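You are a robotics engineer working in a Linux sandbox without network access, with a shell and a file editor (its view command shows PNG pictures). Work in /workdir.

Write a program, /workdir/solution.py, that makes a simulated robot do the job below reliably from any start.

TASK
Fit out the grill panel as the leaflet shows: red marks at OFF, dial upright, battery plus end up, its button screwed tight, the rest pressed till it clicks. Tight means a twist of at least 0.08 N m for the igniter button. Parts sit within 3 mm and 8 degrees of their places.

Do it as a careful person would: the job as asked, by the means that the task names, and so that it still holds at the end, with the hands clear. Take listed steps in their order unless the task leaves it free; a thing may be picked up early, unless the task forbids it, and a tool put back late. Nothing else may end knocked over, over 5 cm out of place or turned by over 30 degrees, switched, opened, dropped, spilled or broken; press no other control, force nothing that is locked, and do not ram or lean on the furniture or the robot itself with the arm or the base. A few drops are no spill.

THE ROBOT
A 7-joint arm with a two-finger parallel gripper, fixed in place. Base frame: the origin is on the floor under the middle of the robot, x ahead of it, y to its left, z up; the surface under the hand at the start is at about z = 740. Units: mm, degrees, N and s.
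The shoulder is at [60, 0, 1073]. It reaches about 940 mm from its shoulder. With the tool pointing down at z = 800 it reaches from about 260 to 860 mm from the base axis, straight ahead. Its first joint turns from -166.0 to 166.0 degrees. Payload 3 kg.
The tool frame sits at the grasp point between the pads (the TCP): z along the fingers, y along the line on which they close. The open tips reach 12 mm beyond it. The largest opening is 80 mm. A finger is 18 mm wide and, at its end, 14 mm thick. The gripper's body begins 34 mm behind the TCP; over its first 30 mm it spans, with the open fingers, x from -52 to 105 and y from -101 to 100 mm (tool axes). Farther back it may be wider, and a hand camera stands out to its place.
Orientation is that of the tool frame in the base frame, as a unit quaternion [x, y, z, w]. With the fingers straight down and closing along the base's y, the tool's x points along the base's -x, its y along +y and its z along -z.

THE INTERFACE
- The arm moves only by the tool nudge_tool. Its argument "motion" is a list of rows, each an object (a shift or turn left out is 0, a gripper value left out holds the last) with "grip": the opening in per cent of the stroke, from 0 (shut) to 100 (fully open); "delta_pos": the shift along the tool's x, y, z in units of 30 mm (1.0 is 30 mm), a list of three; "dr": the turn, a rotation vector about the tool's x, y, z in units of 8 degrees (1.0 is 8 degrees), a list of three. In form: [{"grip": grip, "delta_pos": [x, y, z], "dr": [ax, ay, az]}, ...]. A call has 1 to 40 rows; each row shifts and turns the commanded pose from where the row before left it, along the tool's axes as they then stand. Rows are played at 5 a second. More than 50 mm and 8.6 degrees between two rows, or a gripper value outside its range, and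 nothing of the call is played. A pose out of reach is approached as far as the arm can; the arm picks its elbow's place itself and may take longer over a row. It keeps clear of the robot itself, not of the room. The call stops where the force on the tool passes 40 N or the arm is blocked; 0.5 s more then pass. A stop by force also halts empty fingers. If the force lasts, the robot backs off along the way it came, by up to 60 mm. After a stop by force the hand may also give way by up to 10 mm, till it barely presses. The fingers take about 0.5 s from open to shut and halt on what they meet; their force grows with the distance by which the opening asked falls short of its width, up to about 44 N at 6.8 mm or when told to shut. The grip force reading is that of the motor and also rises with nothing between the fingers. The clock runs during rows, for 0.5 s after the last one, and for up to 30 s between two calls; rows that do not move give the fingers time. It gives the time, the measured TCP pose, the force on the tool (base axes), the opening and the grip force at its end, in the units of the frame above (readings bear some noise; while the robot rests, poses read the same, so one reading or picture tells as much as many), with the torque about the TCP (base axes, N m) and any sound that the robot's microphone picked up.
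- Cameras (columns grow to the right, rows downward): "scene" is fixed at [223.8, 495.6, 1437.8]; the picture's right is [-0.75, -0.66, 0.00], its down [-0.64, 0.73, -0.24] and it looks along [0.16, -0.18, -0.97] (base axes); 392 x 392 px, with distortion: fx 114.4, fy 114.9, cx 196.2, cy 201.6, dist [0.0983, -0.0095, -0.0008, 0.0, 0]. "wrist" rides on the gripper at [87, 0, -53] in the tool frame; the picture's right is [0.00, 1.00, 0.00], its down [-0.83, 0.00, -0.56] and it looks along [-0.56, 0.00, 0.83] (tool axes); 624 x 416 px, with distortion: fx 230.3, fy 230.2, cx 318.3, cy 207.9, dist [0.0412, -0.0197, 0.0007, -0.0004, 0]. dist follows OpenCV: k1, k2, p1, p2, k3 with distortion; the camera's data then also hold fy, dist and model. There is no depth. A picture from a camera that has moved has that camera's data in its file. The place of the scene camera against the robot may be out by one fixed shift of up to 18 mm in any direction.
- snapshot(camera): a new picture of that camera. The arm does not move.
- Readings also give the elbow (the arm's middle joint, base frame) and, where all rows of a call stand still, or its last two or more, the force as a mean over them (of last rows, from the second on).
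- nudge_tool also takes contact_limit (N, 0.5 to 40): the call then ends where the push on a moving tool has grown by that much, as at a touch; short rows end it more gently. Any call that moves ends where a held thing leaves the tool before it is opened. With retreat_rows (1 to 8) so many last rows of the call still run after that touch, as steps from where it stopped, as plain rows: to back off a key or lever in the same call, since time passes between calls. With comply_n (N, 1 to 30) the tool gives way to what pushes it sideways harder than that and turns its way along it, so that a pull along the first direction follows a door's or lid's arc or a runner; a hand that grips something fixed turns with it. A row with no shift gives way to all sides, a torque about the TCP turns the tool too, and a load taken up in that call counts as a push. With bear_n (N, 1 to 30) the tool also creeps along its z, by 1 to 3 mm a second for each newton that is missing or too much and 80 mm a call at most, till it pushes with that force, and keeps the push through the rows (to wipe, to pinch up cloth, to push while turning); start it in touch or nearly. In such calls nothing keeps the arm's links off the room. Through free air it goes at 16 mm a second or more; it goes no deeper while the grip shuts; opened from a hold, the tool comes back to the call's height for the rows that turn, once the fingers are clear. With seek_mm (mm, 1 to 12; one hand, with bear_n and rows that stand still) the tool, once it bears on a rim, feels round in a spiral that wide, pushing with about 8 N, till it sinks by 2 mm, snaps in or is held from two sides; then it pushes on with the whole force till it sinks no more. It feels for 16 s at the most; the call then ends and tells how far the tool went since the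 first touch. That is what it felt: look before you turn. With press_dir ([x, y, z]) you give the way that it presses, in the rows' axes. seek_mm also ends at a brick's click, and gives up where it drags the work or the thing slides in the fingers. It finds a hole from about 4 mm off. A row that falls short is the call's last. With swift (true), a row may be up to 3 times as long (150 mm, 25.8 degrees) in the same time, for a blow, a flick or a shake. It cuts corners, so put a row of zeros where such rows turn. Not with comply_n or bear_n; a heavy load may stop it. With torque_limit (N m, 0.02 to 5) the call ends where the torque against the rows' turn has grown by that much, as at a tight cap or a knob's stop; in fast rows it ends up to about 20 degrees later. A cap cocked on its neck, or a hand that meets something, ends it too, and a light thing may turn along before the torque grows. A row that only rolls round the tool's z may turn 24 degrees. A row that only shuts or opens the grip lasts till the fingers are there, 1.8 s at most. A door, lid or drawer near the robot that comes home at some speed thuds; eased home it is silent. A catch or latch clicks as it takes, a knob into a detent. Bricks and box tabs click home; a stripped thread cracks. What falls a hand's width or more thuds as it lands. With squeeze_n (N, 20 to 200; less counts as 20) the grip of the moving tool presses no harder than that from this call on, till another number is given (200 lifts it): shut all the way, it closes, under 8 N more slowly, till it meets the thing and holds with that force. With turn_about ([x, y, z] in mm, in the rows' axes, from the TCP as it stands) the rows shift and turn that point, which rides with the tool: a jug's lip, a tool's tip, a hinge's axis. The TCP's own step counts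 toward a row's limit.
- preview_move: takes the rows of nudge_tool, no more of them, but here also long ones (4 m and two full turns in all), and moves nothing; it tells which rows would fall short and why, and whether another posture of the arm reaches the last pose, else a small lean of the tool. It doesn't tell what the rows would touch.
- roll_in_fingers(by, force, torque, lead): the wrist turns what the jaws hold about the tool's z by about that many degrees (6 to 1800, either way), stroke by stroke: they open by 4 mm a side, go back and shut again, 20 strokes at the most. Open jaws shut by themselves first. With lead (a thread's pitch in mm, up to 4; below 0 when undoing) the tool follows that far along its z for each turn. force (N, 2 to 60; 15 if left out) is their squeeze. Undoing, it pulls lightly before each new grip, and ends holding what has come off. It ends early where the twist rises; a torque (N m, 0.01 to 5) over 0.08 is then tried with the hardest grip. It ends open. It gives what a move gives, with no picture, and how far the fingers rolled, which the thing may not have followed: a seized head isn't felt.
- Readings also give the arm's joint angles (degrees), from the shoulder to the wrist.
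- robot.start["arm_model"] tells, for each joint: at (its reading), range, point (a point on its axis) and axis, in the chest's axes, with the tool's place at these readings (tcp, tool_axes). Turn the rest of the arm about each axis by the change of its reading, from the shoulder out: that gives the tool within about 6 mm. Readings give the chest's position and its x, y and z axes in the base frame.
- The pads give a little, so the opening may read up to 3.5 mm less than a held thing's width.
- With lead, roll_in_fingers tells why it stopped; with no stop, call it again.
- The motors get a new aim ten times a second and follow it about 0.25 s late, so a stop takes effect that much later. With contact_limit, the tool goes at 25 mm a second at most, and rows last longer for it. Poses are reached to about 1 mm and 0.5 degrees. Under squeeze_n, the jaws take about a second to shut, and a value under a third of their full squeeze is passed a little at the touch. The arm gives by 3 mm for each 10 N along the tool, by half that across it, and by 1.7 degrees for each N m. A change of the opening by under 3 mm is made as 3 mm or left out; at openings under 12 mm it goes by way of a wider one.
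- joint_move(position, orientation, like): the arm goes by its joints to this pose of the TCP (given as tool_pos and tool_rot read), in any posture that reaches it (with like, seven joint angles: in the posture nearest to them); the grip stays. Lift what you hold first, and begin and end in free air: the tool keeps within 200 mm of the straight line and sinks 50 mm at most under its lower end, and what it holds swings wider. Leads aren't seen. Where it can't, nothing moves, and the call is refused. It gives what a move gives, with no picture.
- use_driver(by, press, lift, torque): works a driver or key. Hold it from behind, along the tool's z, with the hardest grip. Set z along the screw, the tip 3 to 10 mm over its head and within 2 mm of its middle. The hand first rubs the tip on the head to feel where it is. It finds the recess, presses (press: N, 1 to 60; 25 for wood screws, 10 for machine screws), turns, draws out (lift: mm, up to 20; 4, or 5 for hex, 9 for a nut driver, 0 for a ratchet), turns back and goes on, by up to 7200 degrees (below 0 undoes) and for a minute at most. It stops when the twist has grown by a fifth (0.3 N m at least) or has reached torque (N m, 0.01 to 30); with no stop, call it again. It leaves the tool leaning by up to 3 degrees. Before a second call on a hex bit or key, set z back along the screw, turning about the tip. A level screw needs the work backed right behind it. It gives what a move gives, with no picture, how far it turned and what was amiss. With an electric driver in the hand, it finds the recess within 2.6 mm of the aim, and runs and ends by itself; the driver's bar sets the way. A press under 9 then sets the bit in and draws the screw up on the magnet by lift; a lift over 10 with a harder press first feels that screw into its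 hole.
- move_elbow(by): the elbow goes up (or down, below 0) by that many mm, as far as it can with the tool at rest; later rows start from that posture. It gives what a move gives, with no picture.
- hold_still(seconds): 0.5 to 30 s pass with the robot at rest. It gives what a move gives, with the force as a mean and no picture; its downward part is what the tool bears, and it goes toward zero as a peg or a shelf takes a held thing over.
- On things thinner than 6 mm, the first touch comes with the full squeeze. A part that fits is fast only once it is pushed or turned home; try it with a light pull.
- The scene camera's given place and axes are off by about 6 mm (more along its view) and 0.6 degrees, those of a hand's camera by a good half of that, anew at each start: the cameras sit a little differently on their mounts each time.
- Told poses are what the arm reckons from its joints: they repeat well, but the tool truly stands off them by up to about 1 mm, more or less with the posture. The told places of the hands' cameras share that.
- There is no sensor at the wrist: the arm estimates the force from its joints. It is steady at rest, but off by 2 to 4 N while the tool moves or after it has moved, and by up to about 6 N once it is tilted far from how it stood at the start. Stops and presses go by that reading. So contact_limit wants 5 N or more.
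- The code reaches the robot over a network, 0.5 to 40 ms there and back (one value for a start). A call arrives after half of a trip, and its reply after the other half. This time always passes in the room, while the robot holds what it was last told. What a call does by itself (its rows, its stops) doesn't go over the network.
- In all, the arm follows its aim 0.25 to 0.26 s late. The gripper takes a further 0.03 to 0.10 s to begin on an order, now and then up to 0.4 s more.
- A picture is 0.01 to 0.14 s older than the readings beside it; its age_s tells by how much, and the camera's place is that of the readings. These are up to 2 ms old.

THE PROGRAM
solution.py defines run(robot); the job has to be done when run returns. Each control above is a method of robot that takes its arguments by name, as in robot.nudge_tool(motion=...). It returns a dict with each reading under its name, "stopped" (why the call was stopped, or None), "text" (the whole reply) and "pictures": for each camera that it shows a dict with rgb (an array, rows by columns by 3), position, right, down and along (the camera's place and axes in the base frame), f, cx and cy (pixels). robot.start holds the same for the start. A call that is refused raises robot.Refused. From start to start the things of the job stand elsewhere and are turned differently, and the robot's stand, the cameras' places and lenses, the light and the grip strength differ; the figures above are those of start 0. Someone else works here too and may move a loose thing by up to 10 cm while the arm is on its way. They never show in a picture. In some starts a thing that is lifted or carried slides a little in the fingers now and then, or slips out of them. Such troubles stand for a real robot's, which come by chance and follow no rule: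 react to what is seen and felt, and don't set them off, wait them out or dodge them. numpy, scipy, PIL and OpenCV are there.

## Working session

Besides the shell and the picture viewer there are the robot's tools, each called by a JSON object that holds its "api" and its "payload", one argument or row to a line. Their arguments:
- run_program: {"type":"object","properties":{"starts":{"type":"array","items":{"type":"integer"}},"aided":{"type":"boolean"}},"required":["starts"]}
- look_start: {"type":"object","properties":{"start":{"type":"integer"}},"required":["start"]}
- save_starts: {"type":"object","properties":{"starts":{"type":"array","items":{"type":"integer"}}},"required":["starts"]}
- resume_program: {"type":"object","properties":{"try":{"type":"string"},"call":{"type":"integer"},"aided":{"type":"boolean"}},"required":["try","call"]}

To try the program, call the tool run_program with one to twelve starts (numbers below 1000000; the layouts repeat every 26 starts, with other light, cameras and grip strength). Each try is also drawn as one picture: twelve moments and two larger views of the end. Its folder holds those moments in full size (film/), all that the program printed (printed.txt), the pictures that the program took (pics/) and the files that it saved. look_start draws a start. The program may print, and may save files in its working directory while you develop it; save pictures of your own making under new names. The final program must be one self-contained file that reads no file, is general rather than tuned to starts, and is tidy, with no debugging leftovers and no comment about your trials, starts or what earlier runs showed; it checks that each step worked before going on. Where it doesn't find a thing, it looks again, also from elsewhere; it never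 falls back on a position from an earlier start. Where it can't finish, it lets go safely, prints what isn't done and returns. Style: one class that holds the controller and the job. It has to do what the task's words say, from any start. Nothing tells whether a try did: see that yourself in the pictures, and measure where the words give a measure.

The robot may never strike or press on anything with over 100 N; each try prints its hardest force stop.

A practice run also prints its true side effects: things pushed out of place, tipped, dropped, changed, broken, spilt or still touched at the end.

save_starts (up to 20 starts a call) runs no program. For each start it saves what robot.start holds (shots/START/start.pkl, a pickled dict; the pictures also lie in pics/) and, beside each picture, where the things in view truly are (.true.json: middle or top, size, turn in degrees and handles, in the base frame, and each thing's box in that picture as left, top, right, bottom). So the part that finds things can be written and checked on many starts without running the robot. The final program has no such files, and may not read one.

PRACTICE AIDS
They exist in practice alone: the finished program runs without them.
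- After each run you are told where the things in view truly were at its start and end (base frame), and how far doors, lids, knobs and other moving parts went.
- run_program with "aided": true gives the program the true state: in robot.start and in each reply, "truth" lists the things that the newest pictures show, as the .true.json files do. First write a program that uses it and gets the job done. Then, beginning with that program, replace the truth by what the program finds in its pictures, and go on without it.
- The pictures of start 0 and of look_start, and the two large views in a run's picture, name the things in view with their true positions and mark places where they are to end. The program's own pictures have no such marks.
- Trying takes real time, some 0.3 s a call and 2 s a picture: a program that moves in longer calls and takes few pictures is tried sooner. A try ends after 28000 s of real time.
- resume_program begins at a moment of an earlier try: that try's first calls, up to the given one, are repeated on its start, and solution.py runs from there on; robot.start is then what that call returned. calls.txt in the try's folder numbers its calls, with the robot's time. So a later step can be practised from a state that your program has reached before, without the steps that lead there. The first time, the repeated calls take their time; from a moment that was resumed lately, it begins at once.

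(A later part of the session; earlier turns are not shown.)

```bash
cd /workdir && ls -la . src dev runs | head -120 && wc -l src/*.py && cat dev/build.sh
```

```text
.:
total 124
drwxr-xr-x  8 agent agent  4096 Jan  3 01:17 .
drwxr-xr-x 22 root  root   4096 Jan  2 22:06 ..
drwxr-xr-x  2 agent agent  4096 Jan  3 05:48 dev
drwxr-xr-x  2 agent agent  4096 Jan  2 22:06 pics
drwxr-xr-x 41 agent agent  4096 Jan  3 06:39 runs
drwxr-xr-x 28 agent agent  4096 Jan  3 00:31 shots
-rw-r--r--  1 agent agent 90785 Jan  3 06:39 solution.py
drwxr-xr-x  2 agent agent  4096 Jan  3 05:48 src
drwxr-xr-x  3 agent agent  4096 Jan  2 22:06 start0

dev:
total 188
drwxr-xr-x 2 agent agent  4096 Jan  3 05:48 .
drwxr-xr-x 8 agent agent  4096 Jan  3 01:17 ..
-rwxr-xr-x 1 agent agent   111 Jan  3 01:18 build.sh
-rw-r--r-- 1 agent agent  3838 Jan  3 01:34 cal.pkl
-rw-r--r-- 1 agent agent   440 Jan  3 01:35 cal23.pkl
-rw-r--r-- 1 agent agent 85651 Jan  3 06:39 core.py
-rw-r--r-- 1 agent agent  2031 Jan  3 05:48 dbg.py
-rw-r--r-- 1 agent agent   513 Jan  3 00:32 e1.py
-rw-r--r-- 1 agent agent  1109 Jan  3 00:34 e2.py
-rw-r--r-- 1 agent agent   922 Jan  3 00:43 e3.py
-rw-r--r-- 1 agent agent   686 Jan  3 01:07 e4.py
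-rw-r--r-- 1 agent agent   748 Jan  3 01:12 e5.py
-rw-r--r-- 1 agent agent  2706 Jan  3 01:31 fitpanel.py
-rw-r--r-- 1 agent agent  3140 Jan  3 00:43 lib0.py
-rwxr-xr-x 1 agent agent    63 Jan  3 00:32 mk.sh
-rw-r--r-- 1 agent agent  3847 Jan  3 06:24 off.py
-rw-r--r-- 1 agent agent   563 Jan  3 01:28 s1.py
-rw-r--r-- 1 agent agent   828 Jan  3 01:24 s2.py
-rw-r--r-- 1 agent agent   146 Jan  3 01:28 stub.py
-rw-r--r-- 1 agent agent  1318 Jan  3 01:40 tdet.py
-rw-r--r-- 1 agent agent  3196 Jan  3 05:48 trace.py
-rw-r--r-- 1 agent agent   740 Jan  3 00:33 view.py
-rw-r--r-- 1 agent agent  1161 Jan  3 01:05 vis0.py
-rw-r--r-- 1 agent agent  2349 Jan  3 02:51 x1.py
-rw-r--r-- 1 agent agent   748 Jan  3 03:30 x2.py
-rw-r--r-- 1 agent agent  1181 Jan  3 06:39 x3.py
-rw-r--r-- 1 agent agent  1922 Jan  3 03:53 xh.py

runs:
total 164
drwxr-xr-x 41 agent agent 4096 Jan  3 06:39 .
drwxr-xr-x  8 agent agent 4096 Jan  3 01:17 ..
drwxr-xr-x  3 agent agent 4096 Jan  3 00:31 003_start7
drwxr-xr-x  4 agent agent 4096 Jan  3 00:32 004_start23
drwxr-xr-x  4 agent agent 4096 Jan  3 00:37 005_start23
drwxr-xr-x  4 agent agent 4096 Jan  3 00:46 006_start23
drwxr-xr-x  4 agent agent 4096 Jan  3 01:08 007_start1
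drwxr-xr-x  4 agent agent 4096 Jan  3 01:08 007_start13
drwxr-xr-x  4 agent agent 4096 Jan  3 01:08 007_start22
drwxr-xr-x  4 agent agent 4096 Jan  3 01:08 007_start5
drwxr-xr-x  4 agent agent 4096 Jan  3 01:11 008_start5
drwxr-xr-x  4 agent agent 4096 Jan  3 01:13 009_start5
drwxr-xr-x  4 agent agent 4096 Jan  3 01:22 010_start5
drwxr-xr-x  4 agent agent 4096 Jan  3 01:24 011_start5
drwxr-xr-x  4 agent agent 4096 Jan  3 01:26 012_start5
drwxr-xr-x  4 agent agent 4096 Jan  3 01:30 013_start27
drwxr-xr-x  4 agent agent 4096 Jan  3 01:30 013_start30
drwxr-xr-x  4 agent agent 4096 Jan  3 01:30 013_start32
drwxr-xr-x  4 agent agent 4096 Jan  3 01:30 013_start34
drwxr-xr-x  4 agent agent 4096 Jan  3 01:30 013_start35
drwxr-xr-x  4 agent agent 4096 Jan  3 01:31 013_start39
drwxr-xr-x  4 agent agent 4096 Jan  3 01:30 013_start41
drwxr-xr-x  4 agent agent 4096 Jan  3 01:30 013_start44
drwxr-xr-x  4 agent agent 4096 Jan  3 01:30 013_start47
drwxr-xr-x  4 agent agent 4096 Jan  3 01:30 013_start50
drwxr-xr-x  4 agent agent 4096 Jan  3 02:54 014_start32
drwxr-xr-x  4 agent agent 4096 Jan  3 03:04 015_start32
drwxr-xr-x  4 agent agent 4096 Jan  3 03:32 016_start32
drwxr-xr-x  4 agent agent 4096 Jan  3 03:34 017_start32
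drwxr-xr-x  4 agent agent 4096 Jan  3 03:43 018_start32
drwxr-xr-x  4 agent agent 4096 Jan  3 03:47 019_start32
drwxr-xr-x  4 agent agent 4096 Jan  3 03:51 020_start32
drwxr-xr-x  4 agent agent 4096 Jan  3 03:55 021_start32
drwxr-xr-x  4 agent agent 4096 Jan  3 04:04 022_start32
drwxr-xr-x  4 agent agent 4096 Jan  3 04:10 023_start32
drwxr-xr-x  4 agent agent 4096 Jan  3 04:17 024_start32
drwxr-xr-x  4 agent agent 4096 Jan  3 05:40 025_start32
drwxr-xr-x  4 agent agent 4096 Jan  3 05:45 026_start32
drwxr-xr-x  4 agent agent 4096 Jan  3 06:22 027_start46
drwxr-xr-x  3 agent agent 4096 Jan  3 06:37 028_start46
drwxr-xr-x  4 agent agent 4096 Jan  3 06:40 029_start46

src:
total 108
drwxr-xr-x 2 agent agent  4096 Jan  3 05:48 .
drwxr-xr-x 8 agent agent  4096 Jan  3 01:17 ..
-rw-r--r-- 1 agent agent  3583 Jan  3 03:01 a_head.py
-rw-r--r-- 1 agent agent  5731 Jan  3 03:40 a_models.py
-rw-r--r-- 1 agent agent  8493 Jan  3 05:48 a_parts.py
-rw-r--r-- 1 agent agent  7262 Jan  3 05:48 b_motion.py
-rw-r--r-- 1 agent agent  6178 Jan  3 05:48 b_travel.py
-rw-r--r-- 1 agent agent 10160 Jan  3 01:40 c_vision.py
-rw-r--r-- 1 agent agent  7008 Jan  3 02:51 d_panel.py
-rw-r--r-- 1 agent agent 18168 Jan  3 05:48 e_parts.py
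-rw-r--r-- 1 agent agent 10998 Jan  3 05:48 f_grasp.py
-rw-r--r-- 1 agent agent  8070 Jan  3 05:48 g_job.py
  115 src/a_head.py
  109 src/a_models.py
  141 src/a_parts.py
  149 src/b_motion.py
  119 src/b_travel.py
  175 src/c_vision.py
  121 src/d_panel.py
  315 src/e_parts.py
  211 src/f_grasp.py
  177 src/g_job.py
 1632 total
#!/bin/bash
cd /workdir
cat src/*.py > dev/core.py
if [ -n "$1" ]; then cat dev/core.py "$@" > solution.py; fi
```

```bash
cd /workdir && cat src/a_head.py src/a_models.py src/a_parts.py
```

```text
"""Fit out the grill panel: bezels, knobs, thermometer, igniter and rockers.

Lengths are in mm, angles in degrees, forces in N. A pose is a 4 x 4 matrix.
The panel's frame has x to the right, y to the back (toward OFF) and z = 0 on
its face. A part's frame has z along the way it is pulled out, z = 0 at its
lower end and y toward its red mark.
"""
import cv2
import numpy as np
from scipy.optimize import least_squares
from scipy.spatial.transform import Rotation

UP = np.array([0.0, 0.0, 1.0])


class Record:
    """A bundle of named values."""

    def __init__(self, **values):
        self.__dict__.update(values)


# ---------------------------------------------------------------- geometry

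def unit(v):
    v = np.asarray(v, float)
    return v / np.maximum(np.linalg.norm(v, axis=-1, keepdims=True), 1e-12)


def shift(x, y=None, z=None):
    pose = np.eye(4)
    pose[:3, 3] = x if y is None else (x, y, z)
    return pose


def turn(x=0.0, y=0.0, z=0.0):
    """The pose that turns by this rotation vector."""
    pose = np.eye(4)
    pose[:3, :3] = cv2.Rodrigues(np.radians([x, y, z], dtype=float))[0]
    return pose


def twist(six):
    return shift(six[:3]) @ turn(*six[3:])


def turn_of(pose):
    return Rotation.from_matrix(pose[:3, :3]).as_rotvec(degrees=True)


def inv(pose):
    out = np.eye(4)
    out[:3, :3] = pose[:3, :3].T
    out[:3, 3] = -pose[:3, :3].T @ pose[:3, 3]
    return out


def apply(pose, points):
    return np.asarray(points, float) @ pose[:3, :3].T + pose[:3, 3]


def heading(v):
    return float(np.degrees(np.arctan2(v[1], v[0])))


def angle(a, b):
    return float(np.degrees(np.arccos(np.clip(unit(a) @ unit(b), -1, 1))))


def wrap(degrees, period=360.0):
    return (degrees + period / 2) % period - period / 2


def gap(a, b):
    """Distance and angle between two poses."""
    return float(np.linalg.norm(a[:3, 3] - b[:3, 3])), float(np.linalg.norm(turn_of(inv(a) @ b)))


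# ------------------------------------------------------------------ shapes

TABLE, BLACK, RED, BLUE, YELLOW, WHITE, METAL, WOOD, STEEL, CUT, FLANK, FINGER, RIBS = range(13)


def ring(radius, x=0.0, y=0.0, corners=32):
    a = np.linspace(0, 2 * np.pi, corners, endpoint=False)
    radius = radius * 2 / (1 + np.cos(np.pi / corners))
    return np.c_[x + radius * np.cos(a), y + radius * np.sin(a)]


def oblong(width, depth, x=0.0, y=0.0):
    return np.array([[1, 1], [-1, 1], [-1, -1], [1, -1]]) * [width / 2, depth / 2] + [x, y]


def divided(outline, pieces):
    """The same outline with more corners, so that it bends with the lens."""
    return np.vstack([np.linspace(a, b, pieces, endpoint=False) for a, b in zip(outline, np.roll(outline, -1, 0))])


def prism(outline, low, high, side, top=None, bottom=None):
    """A convex outline (anticlockwise) drawn out along z; flat, it is a print."""
    outline = np.asarray(outline, float)
    step = np.roll(outline, -1, 0) - outline
    corners = np.vstack([np.c_[outline, np.full(len(outline), z)] for z in (low, high)])
    return Record(outline=outline, normals=np.c_[step[:, 1], -step[:, 0]], corners=corners,
                  low=low, high=high, side=side, top=side if top is None else top,
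                  bottom=side if bottom is None else bottom)


def band(inner, outer, start, end, z, colour, pieces=5):
    """A printed arc, from angle start to angle end."""
    a = np.radians(np.linspace(start, end, pieces + 1))
    rays = np.c_[np.cos(a), np.sin(a)]
    return [prism([p * inner, p * outer, q * outer, q * inner], z, z, colour)
            for p, q in zip(rays, rays[1:])]


def finger_shape(width, side):
    """One finger, drawn out along the tool's x; its outline is in (-z, y) of the tool."""
    def piece(points, half, colour):
        points = np.array(points, float) + [0, width / 2]
        return prism(points if side > 0 else points[::-1] * [1, -1], -half, half, colour)

    return [piece([(-9.4, 9.3), (6.2, 9.3), (6.2, 14.2), (-9.4, 14.2)], 8.8, FINGER),
            piece([(6.2, 7.3), (21, 16.5), (21, 25.5), (6.2, 15.2)], 10.4, FINGER),
            piece([(21, 11.5), (45, 11.5), (45, 25.5), (21, 25.5)], 10.4, FINGER),
            piece([(-9.4, 0), (6.2, 0), (6.2, 2), (-9.4, 2)], 8.8, FLANK),
            piece([(-9.4, 2), (6.2, 2), (6.2, 9.3), (-9.4, 9.3)], 8.8, BLACK)]


PANEL_SIZE = (449.2, 119.0, 55.0)
VALVES = (-100.0, -20.0, 60.0)
STEM_HEIGHT = 24.0
DIAL_HOLE = -175.0
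IGNITER_HOLE = 130.0
ROCKER_HOLES = {"red rocker": (190.0, -28.0), "blue rocker": (190.0, 28.0)}
PANEL = ([prism(divided(oblong(*PANEL_SIZE[:2]), 10), -PANEL_SIZE[2], 0, FLANK, STEEL),
          prism(ring(4.8, DIAL_HOLE, corners=16), 0, 0, BLACK),
          prism(oblong(23.0, 23.0, IGNITER_HOLE), 0, 0, CUT)]
         + [prism(oblong(19.7, 27.3, *hole), 0, 0, CUT) for hole in ROCKER_HOLES.values()]
         + [prism(oblong(31.6, 24.2, x), 0, 0, CUT) for x in VALVES]
         + [prism(ring(3.75, x, corners=16), 0, STEM_HEIGHT, YELLOW) for x in VALVES])

SHINY = (METAL, CUT, FINGER)
EDGE_TRUST = 1.0 - np.eye(16)
for pair, trust in {(METAL, TABLE): 0.4, (METAL, BLACK): 0.3, (METAL, WHITE): 0.3, (FLANK, TABLE): 0.0,
                    (FLANK, BLACK): 0.0, (FLANK, FINGER): 0.0, (YELLOW, CUT): 0.0, (FINGER, TABLE): 0.0}.items():
    EDGE_TRUST[pair] = EDGE_TRUST[pair[::-1]] = trust

JOINT_MARGINS = np.array([[5, -5], [5, -5], [5, -5], [27, -4], [5, -5], [6, -6], [7, -7]], float)
MOUNT = shift(87.9, 1.15, -53.4)
MOUNT[:3, :3] = np.array([[0, 1, 0], [-0.8290, 0, -0.5592], [-0.5592, 0, 0.8290]]).T
MOUNT[:3, :3] = Rotation.from_matrix(MOUNT[:3, :3]).as_matrix()


def downward(bearing, lean=0.0):
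    """Fingers down with the camera behind them, seen along bearing; a lean swings them ahead."""
    return turn(z=bearing) @ turn(y=180 - lean)

COLOURS = {TABLE: (135, 102, 78), BLACK: (45, 45, 48), RED: (200, 45, 40), BLUE: (35, 65, 160),
           YELLOW: (190, 150, 50), WHITE: (210, 210, 212), WOOD: (150, 105, 55), STEEL: (170, 175, 185),
           FLANK: (90, 75, 62), RIBS: (55, 55, 58)}


def block(pose, xs, ys, zs, rounded=False):
    """A box, or a cylinder about z, that spans these ranges of the frame pose."""
    ranges = np.array([xs, ys, zs], float)
    return pose @ shift(ranges.mean(1)), (ranges[:, 1] - ranges[:, 0]) / 2, rounded


def rod(start, end, radius):
    pose = shift(start)
    pose[:3, :3] = Rotation.align_vectors([end - start], [UP])[0].as_matrix()
    return block(pose, (-radius, radius), (-radius, radius), (0, np.linalg.norm(end - start)), True)


def hand_blocks(tool, width):
    half = width / 2
    blocks = [block(tool, (-27, 27), (-106, 106), (-72, -31)),
              block(tool, (-36, 36), (-106, 106), (-130, -72)),
              block(tool, (-55, 0), (-23, 23), (-88, -43)),
              block(tool @ shift(87, 0, -53) @ turn(y=-34), (-14, 14), (-20, 20), (-30, 4)),
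              block(tool, (20, 95), (-10, 10), (-100, -58)),
              block(tool, (-28, 28), (-105, 80), (-170, -105)),
              block(tool, (-52, 52), (-52, 52), (-275, -100), True)]
    for side in (1, -1):
        blocks += [block(tool, (-9, 9), sorted([side * half, side * (half + 14)]), (-6, 12)),
                   block(tool, (-11, 11), sorted([side * (half + 7), side * (half + 21)]), (-14, -3)),
                   block(tool, (-12, 12), sorted([side * (half + 10), side * (half + 26)]), (-34, -12))]
    return blocks


def clearances(these, those):
    """A lower bound on the distance from each of these blocks to each of those."""
    (pose_a, half_a, round_a), (pose_b, half_b, round_b) = (map(np.array, zip(*b)) for b in (these, those))
    count = (len(these), len(those))
    axes_a = np.broadcast_to(pose_a[:, None, :3, :3].swapaxes(2, 3), count + (3, 3))
    axes_b = np.broadcast_to(pose_b[None, :, :3, :3].swapaxes(2, 3), count + (3, 3))
    between = (pose_b[None, :, :3, 3] - pose_a[:, None, :3, 3])[:, :, None]
    corner = np.clip(between @ axes_a.swapaxes(2, 3), -half_a[:, None, None], half_a[:, None, None]) @ axes_a
    ways = np.concatenate([axes_a, axes_b, between - corner,
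                           np.cross(axes_a[:, :, :, None], axes_b[:, :, None]).reshape(count + (9, 3)),
                           np.cross(axes_b[:, :, 2:], np.cross(between - corner, axes_b[:, :, 2:])),
                           np.cross(axes_a[:, :, 2:], np.cross(between, axes_a[:, :, 2:]))], 2)
    valid = np.linalg.norm(ways, axis=-1) > 1e-3
    ways = unit(ways)
    apart = np.abs((ways * between).sum(-1))
    for axes, half, rounded in ((axes_a, half_a[:, None, None], round_a[:, None, None]),
                                (axes_b, half_b[None, :, None], round_b[None, :, None])):
        spans = np.abs(ways @ axes.swapaxes(2, 3)) * half
        apart -= spans[..., 2] + np.where(rounded, np.hypot(spans[..., 0], spans[..., 1]), spans[..., 0] + spans[..., 1])
    return np.where(valid, apart, -1e3).max(-1)



CALIBRATION_LOOKS = (((0, 0, 0), 250, ((0, 72), (0, 62), (0, 54))),
                     ((-90, 0, 0), 160, ((-80, 62), (-60, 62), (-40, 62))),
                     ((-20, 0, 0), 210, ((180, 75), (160, 80), (-160, 80), (140, 75), (-140, 75))),
                     ((130, 0, 0), 160, ((80, 62), (60, 62), (40, 62))),
                     ((20, 0, 0), 165, ((0, 66), (0, 56))))


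class Failure(Exception):
    """A step did not work."""


def polar(radius, degrees):
    return radius * np.cos(np.radians(degrees)), radius * np.sin(np.radians(degrees))


def rocker_shape(colour):
    return [prism(oblong(19.0, 26.0), 0, 18, BLACK), prism(oblong(24.0, 31.0), 18, 21, BLACK),
            prism(oblong(17.5, 25.2), 21, 29.7, colour)]


SHAPES = {
    "bezel": [prism(oblong(30, 22.6), 0, 5, BLACK), prism(ring(27.5), 5, 15, BLACK),
              prism([(0, 18.2), (7, 26.4), (-7, 26.4)], 15.3, 15.3, RED)]
    + [prism(ring(size, *polar(23.5, a), corners=12), 15.3, 15.3, WHITE)
       for size, a in ((3.0, 170), (2.5, 205), (2.0, 240), (1.5, 270))],
    "knob": [prism(ring(4.5, corners=12), 0, 0.1, BLACK), prism(ring(19.0), 0.1, 3, METAL), prism(ring(19.0), 3, 25, RIBS), prism(ring(18.5), 25, 27, METAL),
             prism(ring(17.3), 28, 28, STEEL), prism(oblong(4.0, 16.0, 0, 9.0), 28.2, 28.2, RED)],
    "thermometer": [prism(ring(2.0, corners=8), 0, 22, STEEL), prism(ring(4.0, corners=12), 22, 33, STEEL),
                    prism(ring(25.0), 33, 44.5, METAL), prism(ring(23.3), 46, 46, WHITE)]
    + band(17.3, 20.8, 119, 215, 46.1, BLUE) + band(17.3, 20.8, 35, 119, 46.1, YELLOW)
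    + band(17.3, 20.8, -35, 35, 46.1, RED),
    "housing": [prism(oblong(22.0, 22.0), 0, 36, BLACK), prism(ring(15.5), 36, 40, BLACK),
                prism(ring(10.2), 40, 52, BLACK)],
    "battery": [prism(ring(7.0, corners=16), 0, 30, BLUE), prism(ring(7.0, corners=16), 30, 49, WHITE),
                prism(ring(2.7, corners=12), 49, 50.5, METAL)],
    "button": [prism(ring(14.0), 0, 21, BLACK), prism(ring(10.6), 21, 26.6, RED)],
    "red rocker": rocker_shape(RED),
    "blue rocker": rocker_shape(BLUE),
    "block": [prism(oblong(140, 50), 0, 38, WOOD)]
    + [prism(ring(size, x, corners=16), 38, 38, BLACK) for size, x in ((7.5, 40), (5, -30))]}

HEIGHTS = {kind: max(solid.high for solid in shape) for kind, shape in SHAPES.items()}
COUNTS = {kind: 3 if kind in ("bezel", "knob") else 1 for kind in SHAPES}
BATTERY_FOOT = 20.0

# The ways a thing can lie: its tilt, its possible spins about its own axis, and the turn
# about the vertical after which it looks the same.
ROLLING = tuple(range(0, 360, 60))
RESTS = {"bezel": ((0, (0,), 360), (90, ROLLING, 360), (180, (0,), 180)),
         "knob": ((0, (0,), 360), (90, (0, 120, 240), 360), (180, (0,), 1)),
         "thermometer": ((0, (0,), 360), (54, ROLLING, 360), (90, ROLLING, 360), (180, (0,), 1)),
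         "housing": ((0, (0,), 90), (83, (0,), 360), (180, (0,), 90)),
         "battery": ((0, (0,), 1), (90, (0,), 360)),
         "button": ((0, (0,), 1), (90, (0,), 360), (180, (0,), 1)),
         "red rocker": ((0, (0,), 180), (81, (0,), 360), (82, (90,), 360), (180, (0,), 180)),
         "block": ((0, (0,), 360),)}
RESTS["blue rocker"] = RESTS["red rocker"]


def corners_of(kind):
    return np.vstack([solid.corners for solid in SHAPES[kind]])


def resting(kind, tilt, spin=0.0):
    """The pose of a thing that lies on z = 0 with its middle over the origin."""
    pose = turn(y=-tilt) @ turn(z=spin) @ shift(0, 0, -HEIGHTS[kind] / 2)
    return shift(0, 0, -apply(pose, corners_of(kind))[:, 2].min()) @ pose


def middle_of(thing):
    return apply(thing.pose, [0, 0, HEIGHTS[thing.kind] / 2])


def blocks_of(kind, pose):
    return [block(pose, *zip(solid.corners.min(0), solid.corners.max(0)), len(solid.outline) > 4)
            for solid in SHAPES[kind] if solid.high > solid.low]


# What stands round the panel, on the table under its middle: pose and ranges of each box.
FURNITURE = ([(shift(-495, 315, 0) @ turn(z=4), (-182, 182), (-112, 112), (0, 81)),
              (shift(525, 325, 0) @ turn(z=-3), (-172, 172), (-122, 122), (0, 71)),
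              (shift(5, 165, 0) @ turn(x=54), (-213, 213), (0, 332), (-60, 4)),
              (np.eye(4), (-215, 225), (175, 400), (0, 15)), (np.eye(4), (-215, 225), (260, 400), (0, 130)),
              (np.eye(4), (-900, 900), (450, 500), (0, 400))]
             + [(shift(x, 0, 0), (-23, 23), (-92, 92), (0, 9)) for x in (-164, 164)])
WORK_AREA = ((-660, 660), (-330, 440))

# Each colour as a mixture of (share, means, spreads) in warmth, greenness and brightness,
# all as log ratios to the table round about.
PALE = (1.0, (-0.47, -0.02, 0.45), (0.12, 0.05, 0.33))
TONES = {TABLE: ((0.7, (0, 0, 0), (0.055, 0.04, 0.17)), (0.15, (0, -0.01, -0.4), (0.08, 0.05, 0.25)),
                 (0.05, (-0.14, -0.02, -0.55), (0.06, 0.04, 0.15)), (0.1, (0.1, 0.02, 0.4), (0.12, 0.04, 0.25))),
         BLACK: ((0.7, (-0.44, -0.03, -0.55), (0.11, 0.05, 0.33)), (0.3, (-0.2, -0.02, -1.0), (0.12, 0.06, 0.35))),
         RIBS: ((1.0, (-0.12, -0.02, -0.9), (0.16, 0.06, 0.35)),),
         RED: ((0.55, (0.72, -0.98, -0.1), (0.25, 0.25, 0.4)), (0.25, (0.2, -0.55, 0), (0.25, 0.16, 0.5)),
               (0.2, (-0.15, -0.3, 0.2), (0.18, 0.09, 0.4))),
         BLUE: ((0.6, (-1.3, -0.26, -0.3), (0.3, 0.15, 0.45)), (0.4, (-0.85, -0.12, -0.7), (0.2, 0.09, 0.4))),
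         YELLOW: ((1.0, (0.3, 0.48, 0), (0.22, 0.15, 0.5)),),
         WHITE: (PALE,), STEEL: (PALE,),
         METAL: ((0.5, (-0.42, -0.02, 0.2), (0.16, 0.05, 0.45)), (0.5, (-0.02, 0, -0.2), (0.11, 0.05, 0.25))),
         WOOD: ((1.0, (0.26, 0.14, 0), (0.09, 0.05, 0.33)),)}


# How a part is held. From above: the height of the TCP on it. From the side: the height of
# the pads' middle. For both, the widths across its x and y; a round part has only one.
GRIPS = {"bezel": Record(above=20.5, above_widths=(55,), side=11, side_widths=(55,)),
         "knob": Record(above=21.0, above_widths=(38,), side=16, side_widths=(38,)),
         "thermometer": Record(above=47.0, above_widths=(50,), side=40, side_widths=(50,)),
         "housing": Record(above=53.5, above_widths=(20,), side=22, side_widths=(22, 22)),
         "battery": Record(above=51.0, above_widths=(14,), side=45, side_widths=(14,)),
         "button": Record(above=19.0, above_widths=(28,), side=13, side_widths=(28,)),
         "red rocker": Record(above=34.5, above_widths=(18, 25), side=19.5, side_widths=(24, 31))}
GRIPS["blue rocker"] = GRIPS["red rocker"]
STANDOFF = 50.0
TIP = 12.7
LOW_FLIGHT = 35.0

# How a part sits in the panel: the level of its lower end at home, where the hand leaves it
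# and where it would meet a rim; the turns that are right; how far the hand may lean on it.
SEATS = {"bezel": Record(home=-5.0, left=-5.0, rim=0.0, yaws=(0,), lean=0),
         "knob": Record(home=10.0, left=10.0, rim=STEM_HEIGHT, yaws=(0,), lean=0),
         "thermometer": Record(home=-31.0, left=-31.0, rim=0.0, yaws=(0,), lean=36),
         "housing": Record(home=-35.0, left=-35.0, rim=0.0, yaws=(0, 90, 180, 270), lean=0),
         "battery": Record(home=-30.0, left=-18.0, rim=17.0, yaws=range(0, 360, 30), lean=50),
         "button": Record(home=5.5, left=11.5, rim=17.0, yaws=range(0, 360, 30), lean=0),
         "red rocker": Record(home=-18.0, left=-18.0, rim=0.0, yaws=(0, 180), lean=0)}
SEATS["blue rocker"] = SEATS["red rocker"]
STEPS = ([(kind, (x, 0.0)) for kind in ("bezel", "knob") for x in VALVES] + [("thermometer", (DIAL_HOLE, 0.0))]
         + [(kind, (IGNITER_HOLE, 0.0)) for kind in ("housing", "battery", "button")] + list(ROCKER_HOLES.items()))
THREAD_PITCH = 2.0
TIGHT = 0.2

# Where the table is looked over from: spots in the panel's frame, and ways to look at them.
FROM_BEHIND = [(180, 90), (160, 90), (-160, 90), (135, 90), (-135, 90), (0, 80), (0, 70), (0, 60)]
FROM_FRONT = [(0, 80), (0, 68)] + FROM_BEHIND
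FROM_MIDDLE = [[(side * bearing, steepness) for steepness in (70, 58, 48) for bearing in (70, 45, 100, 20)]
               for side in (-1, 1)]
SURVEYS = ([((370, 20), 350, FROM_BEHIND), ((300, -170), 350, FROM_FRONT), ((0, -100), 350, FROM_BEHIND),
            ((-300, -170), 350, FROM_FRONT), ((-370, 20), 350, FROM_BEHIND)],
           [((-420, -150), 300, FROM_MIDDLE[1]), ((-380, 130), 300, FROM_MIDDLE[1]), ((-130, -190), 300, FROM_MIDDLE[0]),
            ((-100, 90), 260, FROM_FRONT), ((100, 90), 260, FROM_FRONT), ((130, -190), 300, FROM_MIDDLE[1]),
            ((380, 130), 300, FROM_MIDDLE[0]), ((420, -150), 300, FROM_MIDDLE[0])])

HAND_MARGINS = np.array([3.0] * 7 + [0.5, 1.0, 2.0] * 4)[:, None]


def showing(kind):
    """The shape of a fitted part, less what is hidden in the panel or the housing."""
    level = (SEATS[kind].rim if kind == "battery" else 0) - SEATS[kind].home
    return [prism(solid.outline, max(solid.low, level), solid.high, solid.side, solid.top)
            for solid in SHAPES[kind] if solid.high > level + 0.1]
```

```bash
cd /workdir && cat src/b_motion.py src/b_travel.py
```

```text
class GrillPanelFitter:
    """The controller of the arm, its sight and the job."""

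    def __init__(self, robot):
        self.robot = robot
        self.reply = robot.start
        self.mount_error = np.eye(4)
        self.table_z = 740.0
        self.panel = None
        self.furniture = []
        self.things = []
        self.gone = []
        self.fitted = []
        self.held = None
        self.sounds = ""
        model = robot.start["arm_model"]
        chest = np.array(robot.start["chest position"], float)
        home = shift(np.array(model["tcp"]) + chest)
        home[:3, :3] = Rotation.from_matrix(np.array(model["tool_axes"]).T).as_matrix()
        self.arm = Record(at=np.array(model["at"], float), limits=np.array(model["range"], float),
                          points=np.array(model["point"]) + chest, axes=unit(model["axis"]), home=home)
        self.shoulder = self.arm.points[0]

    # ------------------------------------------------------------ readings

    @property
    def tool(self):
        pose = shift(self.reply["tool_pos"])
        pose[:3, :3] = Rotation.from_quat(self.reply["tool_rot"]).as_matrix()
        return pose

    @property
    def joints(self):
        return np.array(self.reply["joint angles"], float)

    @property
    def width(self):
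        return float(self.reply["grip_width"])

    def call(self, name, **arguments):
        """Use one of the robot's controls, note what is heard, and watch the hold on the part."""
        try:
            self.reply = getattr(self.robot, name)(**arguments)
        except self.robot.Refused as refusal:
            raise Failure(f"a move was refused: {refusal}") from refusal
        self.sounds += "".join(line for line in self.reply["text"].splitlines() if line.startswith("heard"))
        if self.held is not None and self.width < self.held.width - 5:
            self.gone.insert(0, Record(kind=self.held.kind, pose=self.tool @ self.held.pose))
            self.held = None
            raise Failure(f"the {self.gone[0].kind} slipped out of the fingers")
        return self.reply

    def look(self, camera="wrist"):
        picture = self.robot.snapshot(camera=camera)["pictures"][camera]
        return self.make_view(picture, camera == "wrist")

    # ---------------------------------------------------------- kinematics

    def forward(self, joints):
        """The tool's pose, and a point and the direction of each joint's axis."""
        pose, points, axes = np.eye(4), [], []
        for point, axis, by in zip(self.arm.points, self.arm.axes, np.radians(joints - self.arm.at)):
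            points.append(apply(pose, point))
            axes.append(pose[:3, :3] @ axis)
            step = np.eye(4)
            step[:3, :3] = cv2.Rodrigues(axis * by)[0]
            step[:3, 3] = point - step[:3, :3] @ point
            pose = pose @ step
        return pose @ self.arm.home, np.array(points), np.array(axes)

    def solve(self, target, seed):
        """Joint angles near the seed that reach the target, or None."""
        low, high = (self.arm.limits + JOINT_MARGINS).T
        joints = np.clip(seed, low, high)
        for step in range(40):
            pose, points, axes = self.forward(joints)
            error = np.r_[(target[:3, 3] - pose[:3, 3]) / 300,
                          cv2.Rodrigues(target[:3, :3] @ pose[:3, :3].T)[0].ravel()]
            size = np.linalg.norm(error)
            if size < 1e-3 and step > 5:
                return joints
            if step == 20 and size > 0.08:
                return None
            jacobian = np.vstack([np.cross(axes, pose[:3, 3] - points).T / 300, axes.T])
            inverse = jacobian.T @ np.linalg.inv(jacobian @ jacobian.T + (1e-4 + 0.02 * size) * np.eye(6))
            ease = (np.maximum(low + 20 - joints, 0) - np.maximum(joints - high + 20, 0)) * 0.5
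            ease[2] -= 0.15 * joints[2]
            change = np.degrees(inverse @ error) + (ease - inverse @ (jacobian @ ease)) * (step < 14)
            joints = np.clip(joints + change * min(1, 25 / max(np.abs(change).max(), 1e-9)), low, high)
        return None

    def postures(self, target):
        """Postures with the elbow up that reach the target; near the shoulder the wrist swings aside."""
        reach = np.linalg.norm(apply(target, [0, 0, -207]) - self.shoulder)
        if reach > 800:
            return
        bearing = heading(target[:3, 3] - self.shoulder)
        roll = bearing - heading(np.cross(target[:3, 1], UP))
        side = (turn(z=-bearing) @ target)[1, 2]
        seeds = [(bearing - swivel - 20 * side, 25, swivel, 110, 60 * side, 50, roll) for swivel in (0, 35, -35)]
        aside = [(bearing + swing / 6, 15, 0, 155, swing, 10, roll - 0.85 * swing) for swing in (80, -80)]
        for seed in aside + seeds if reach < 350 else seeds + aside if reach < 400 else seeds:
            joints = self.solve(target, np.r_[seed[:6], wrap(seed[6] + 45) - 45])
            if joints is not None and abs(joints[2]) < 70 and abs(joints[4]) < 150 and joints[1] > -45:
                yield joints

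    def posture(self, target):
        return next(self.postures(target), None)

    def strain(self, joints):
        """How awkward a posture is: 0 when easy, about 1 when near a limit."""
        low, high = (self.arm.limits + JOINT_MARGINS).T
        near = np.maximum(1 - np.minimum(joints - low, high - joints) / 20, 0)
        return float((near ** 2).sum() + (joints[2] / 90) ** 2 + (joints[4] / 130) ** 2)

    def go_by_joints(self, target, joints):
        self.call("joint_move", position=target[:3, 3].tolist(), like=joints.tolist(),
                  orientation=Rotation.from_matrix(target[:3, :3]).as_quat().tolist())
        if gap(self.tool, target)[0] > 10:
            raise Failure(f"the hand did not get to its place: {self.reply['stopped']}")

    def rows_to(self, target, step):
        """Rows for a straight move of the tool."""
        move = inv(self.tool) @ target
        way, spin = move[:3, 3], turn_of(move)
        count = max(1, int(np.ceil(max(np.linalg.norm(way) / step, np.linalg.norm(spin) / 6))))
        return [{"delta_pos": (turn(*(spin * k / count))[:3, :3].T @ way / count / 30).tolist(),
                 "dr": (spin / count / 8).tolist()} for k in range(count)]

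    def glide(self, target, step=30.0, **options):
        """Move straight to the target; True if nothing stopped the move."""
        rows = self.rows_to(target, step)
        for first in range(0, len(rows), 40):
            if self.call("nudge_tool", motion=rows[first:first + 40], **options)["stopped"]:
                return False
        return True

    def close_in(self, target, way, distances, contact_limit):
        """Near the target in stages, from the side way; each takes out the error left by the last."""
        return all(self.glide(shift(way * distance) @ target, 4.0, contact_limit=contact_limit) for distance in distances)

    def bear(self, force, rows=6, **options):
        """Push straight down with this force."""
        self.call("nudge_tool", motion=[{}] * rows, bear_n=force, press_dir=(-self.tool[2, :3]).tolist(), **options)

    def open_to(self, width):
        self.call("nudge_tool", motion=[{"grip": float(np.clip(width / 0.8, 0, 100))}])

    # ------------------------------------------------------ keeping clear

    def arm_blocks(self, joints):
        _, points, axes = self.forward(joints)
        return [rod(points[3], points[5], 85),
                rod(points[5] - 70 * axes[5], points[5] + 70 * axes[5], 62),
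                rod(points[5] - 135 * axes[5], points[5] + 135 * axes[5], 45),
                rod(points[1], points[3], 80)]

    def room(self, tool, obstacles, width=None, joints=None, load=()):
        """The least clearance of the hand, the arm and the load (blocks in the tool's frame)."""
        blocks = hand_blocks(tool, self.width if width is None else width)
        blocks += [(tool @ pose, half, rounded) for pose, half, rounded in load]
        if joints is not None:
            blocks += self.arm_blocks(joints)
        return float(clearances(blocks, obstacles).min())

    def sweep_is_clear(self, start, end, obstacles, load):
        """Whether the straight way between two postures keeps well off everything."""
        count = int(np.abs(end - start).max() / 4) + 3
        for share in np.linspace(0, 1, count):
            joints = start + (end - start) * share
            wanted = 12 + min(25 * min(share, 1 - share) * count / 4, 13)
            if self.room(self.forward(joints)[0], obstacles, joints=joints, load=load) < wanted:
                return False
        return True

    def stations(self, tool, joints, obstacles, load):
        """Poses in free air, with their postures, from which a straight move reaches the tool's pose."""
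        inward = unit((self.shoulder - tool[:3, 3]) * [1, 1, 0])
        floor = min(self.room(tool, obstacles, load=load), 3.0) - 1.5
        found = []
        for way in (UP, -tool[:3, 2], unit(UP + inward)):
            posture = joints
            for length in (0, 15, 30, 50, 70, 100, 130, 160):
                pose = shift(way * length) @ tool
                posture = self.solve(pose, posture) if length else posture
                if posture is None or np.abs(posture - joints).max() > 50:
                    break
                clear = self.room(pose, obstacles, joints=posture, load=load)
                if clear < floor and length:
                    break
                clear = min(clear, self.room(pose, [self.layer(LOW_FLIGHT)], load=load))
                if clear > 13 and length in (0, 30, 70, 100, 160) and (length or not found):
                    found.append((length, pose, posture))
        return sorted(found, key=lambda station: station[0])

    def travel(self, target, joints=None):
        """Bring the tool to a pose near the work, round all that is known to be in the way."""
        joints = self.posture(target) if joints is None else joints
        if joints is None:
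            raise Failure("a pose is out of reach")
        obstacles, load = self.obstacles(), self.load()
        starts = self.stations(self.tool, self.joints, obstacles, load)
        ends = self.stations(target, joints, obstacles, load)
        pairs = sorted(((a, b) for a in starts for b in ends), key=lambda pair: pair[0][0] + pair[1][0])
        for detour in (False, True):
            for (rise, first, start), (descent, last, end) in pairs:
                way = [start] + [self.tucked(q) for q in (start, end) if detour] + [end]
                if all(self.sweep_is_clear(a, b, obstacles + [self.layer(LOW_FLIGHT)], load) for a, b in zip(way, way[1:])):
                    if rise:
                        self.move(first)
                    self.sweep(way, last)
                    if descent:
                        self.move(target)
                    return
        raise Failure("no clear way to a pose")

    @staticmethod
    def tucked(joints):
        """A posture with the hand high and near, on the same side."""
        return np.array([joints[0] + joints[2] * np.cos(np.radians(joints[1])), -5, 0, 140, 0, 45, joints[6]])

    def sweep(self, way, last):
        for start, end in zip(way, way[1:]):
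            count = int(np.max(np.abs(end - start) / [50, 40, 60, 50, 70, 70, 170])) + 1
            for share in np.arange(1, count + 1) / count:
                joints = start + (end - start) * share
                self.go_by_joints(last if end is way[-1] and share == 1 else self.forward(joints)[0], joints)

    def move(self, target, step=25.0):
        if not self.glide(target, step):
            raise Failure("the hand was stopped on its way: " + self.reply["stopped"])

    def aim(self, point, distance, choices):
        """A pose and posture from which the wrist camera has a free view of the point.

        The choices are pairs of the bearing of the view and its steepness, best first.
        """
        obstacles, load = self.obstacles(), self.load()
        for bearing, steepness in choices:
            tool = downward(bearing, 56 - steepness)
            tool = shift(point - apply(tool @ MOUNT, [0, 0, distance])) @ tool
            sight = rod(*apply(tool @ MOUNT, [[0, 0, 0], [0, 0, distance - 45]]), 8)
            if self.room(tool, obstacles, load=load) > 15 and clearances([sight], self.furniture).min() > 0:
                joints = self.posture(tool)
                if joints is not None and self.room(tool, obstacles, joints=joints, load=load) > 15:
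                    return tool, joints
        return None

    def look_at(self, point, distance, choices):
        aim = self.aim(point, distance, choices)
        if aim is None:
            return None
        self.travel(*aim)
        return self.look()

    def layer(self, height):
        """The table and the air over it up to this height."""
        return block(np.eye(4), (-2000, 2000), (-2000, 2000), (self.table_z - 1000, self.table_z + height))

    def obstacles(self, without=None):
        """Blocks for all that is known to be in the way, the table first."""
        return [self.layer(0)] + self.furniture + [b for thing in self.things + self.fitted if thing is not without
                                                   for b in blocks_of(thing.kind, thing.pose)]

    def load(self):
        return [] if self.held is None else blocks_of(self.held.kind, self.held.pose)
```

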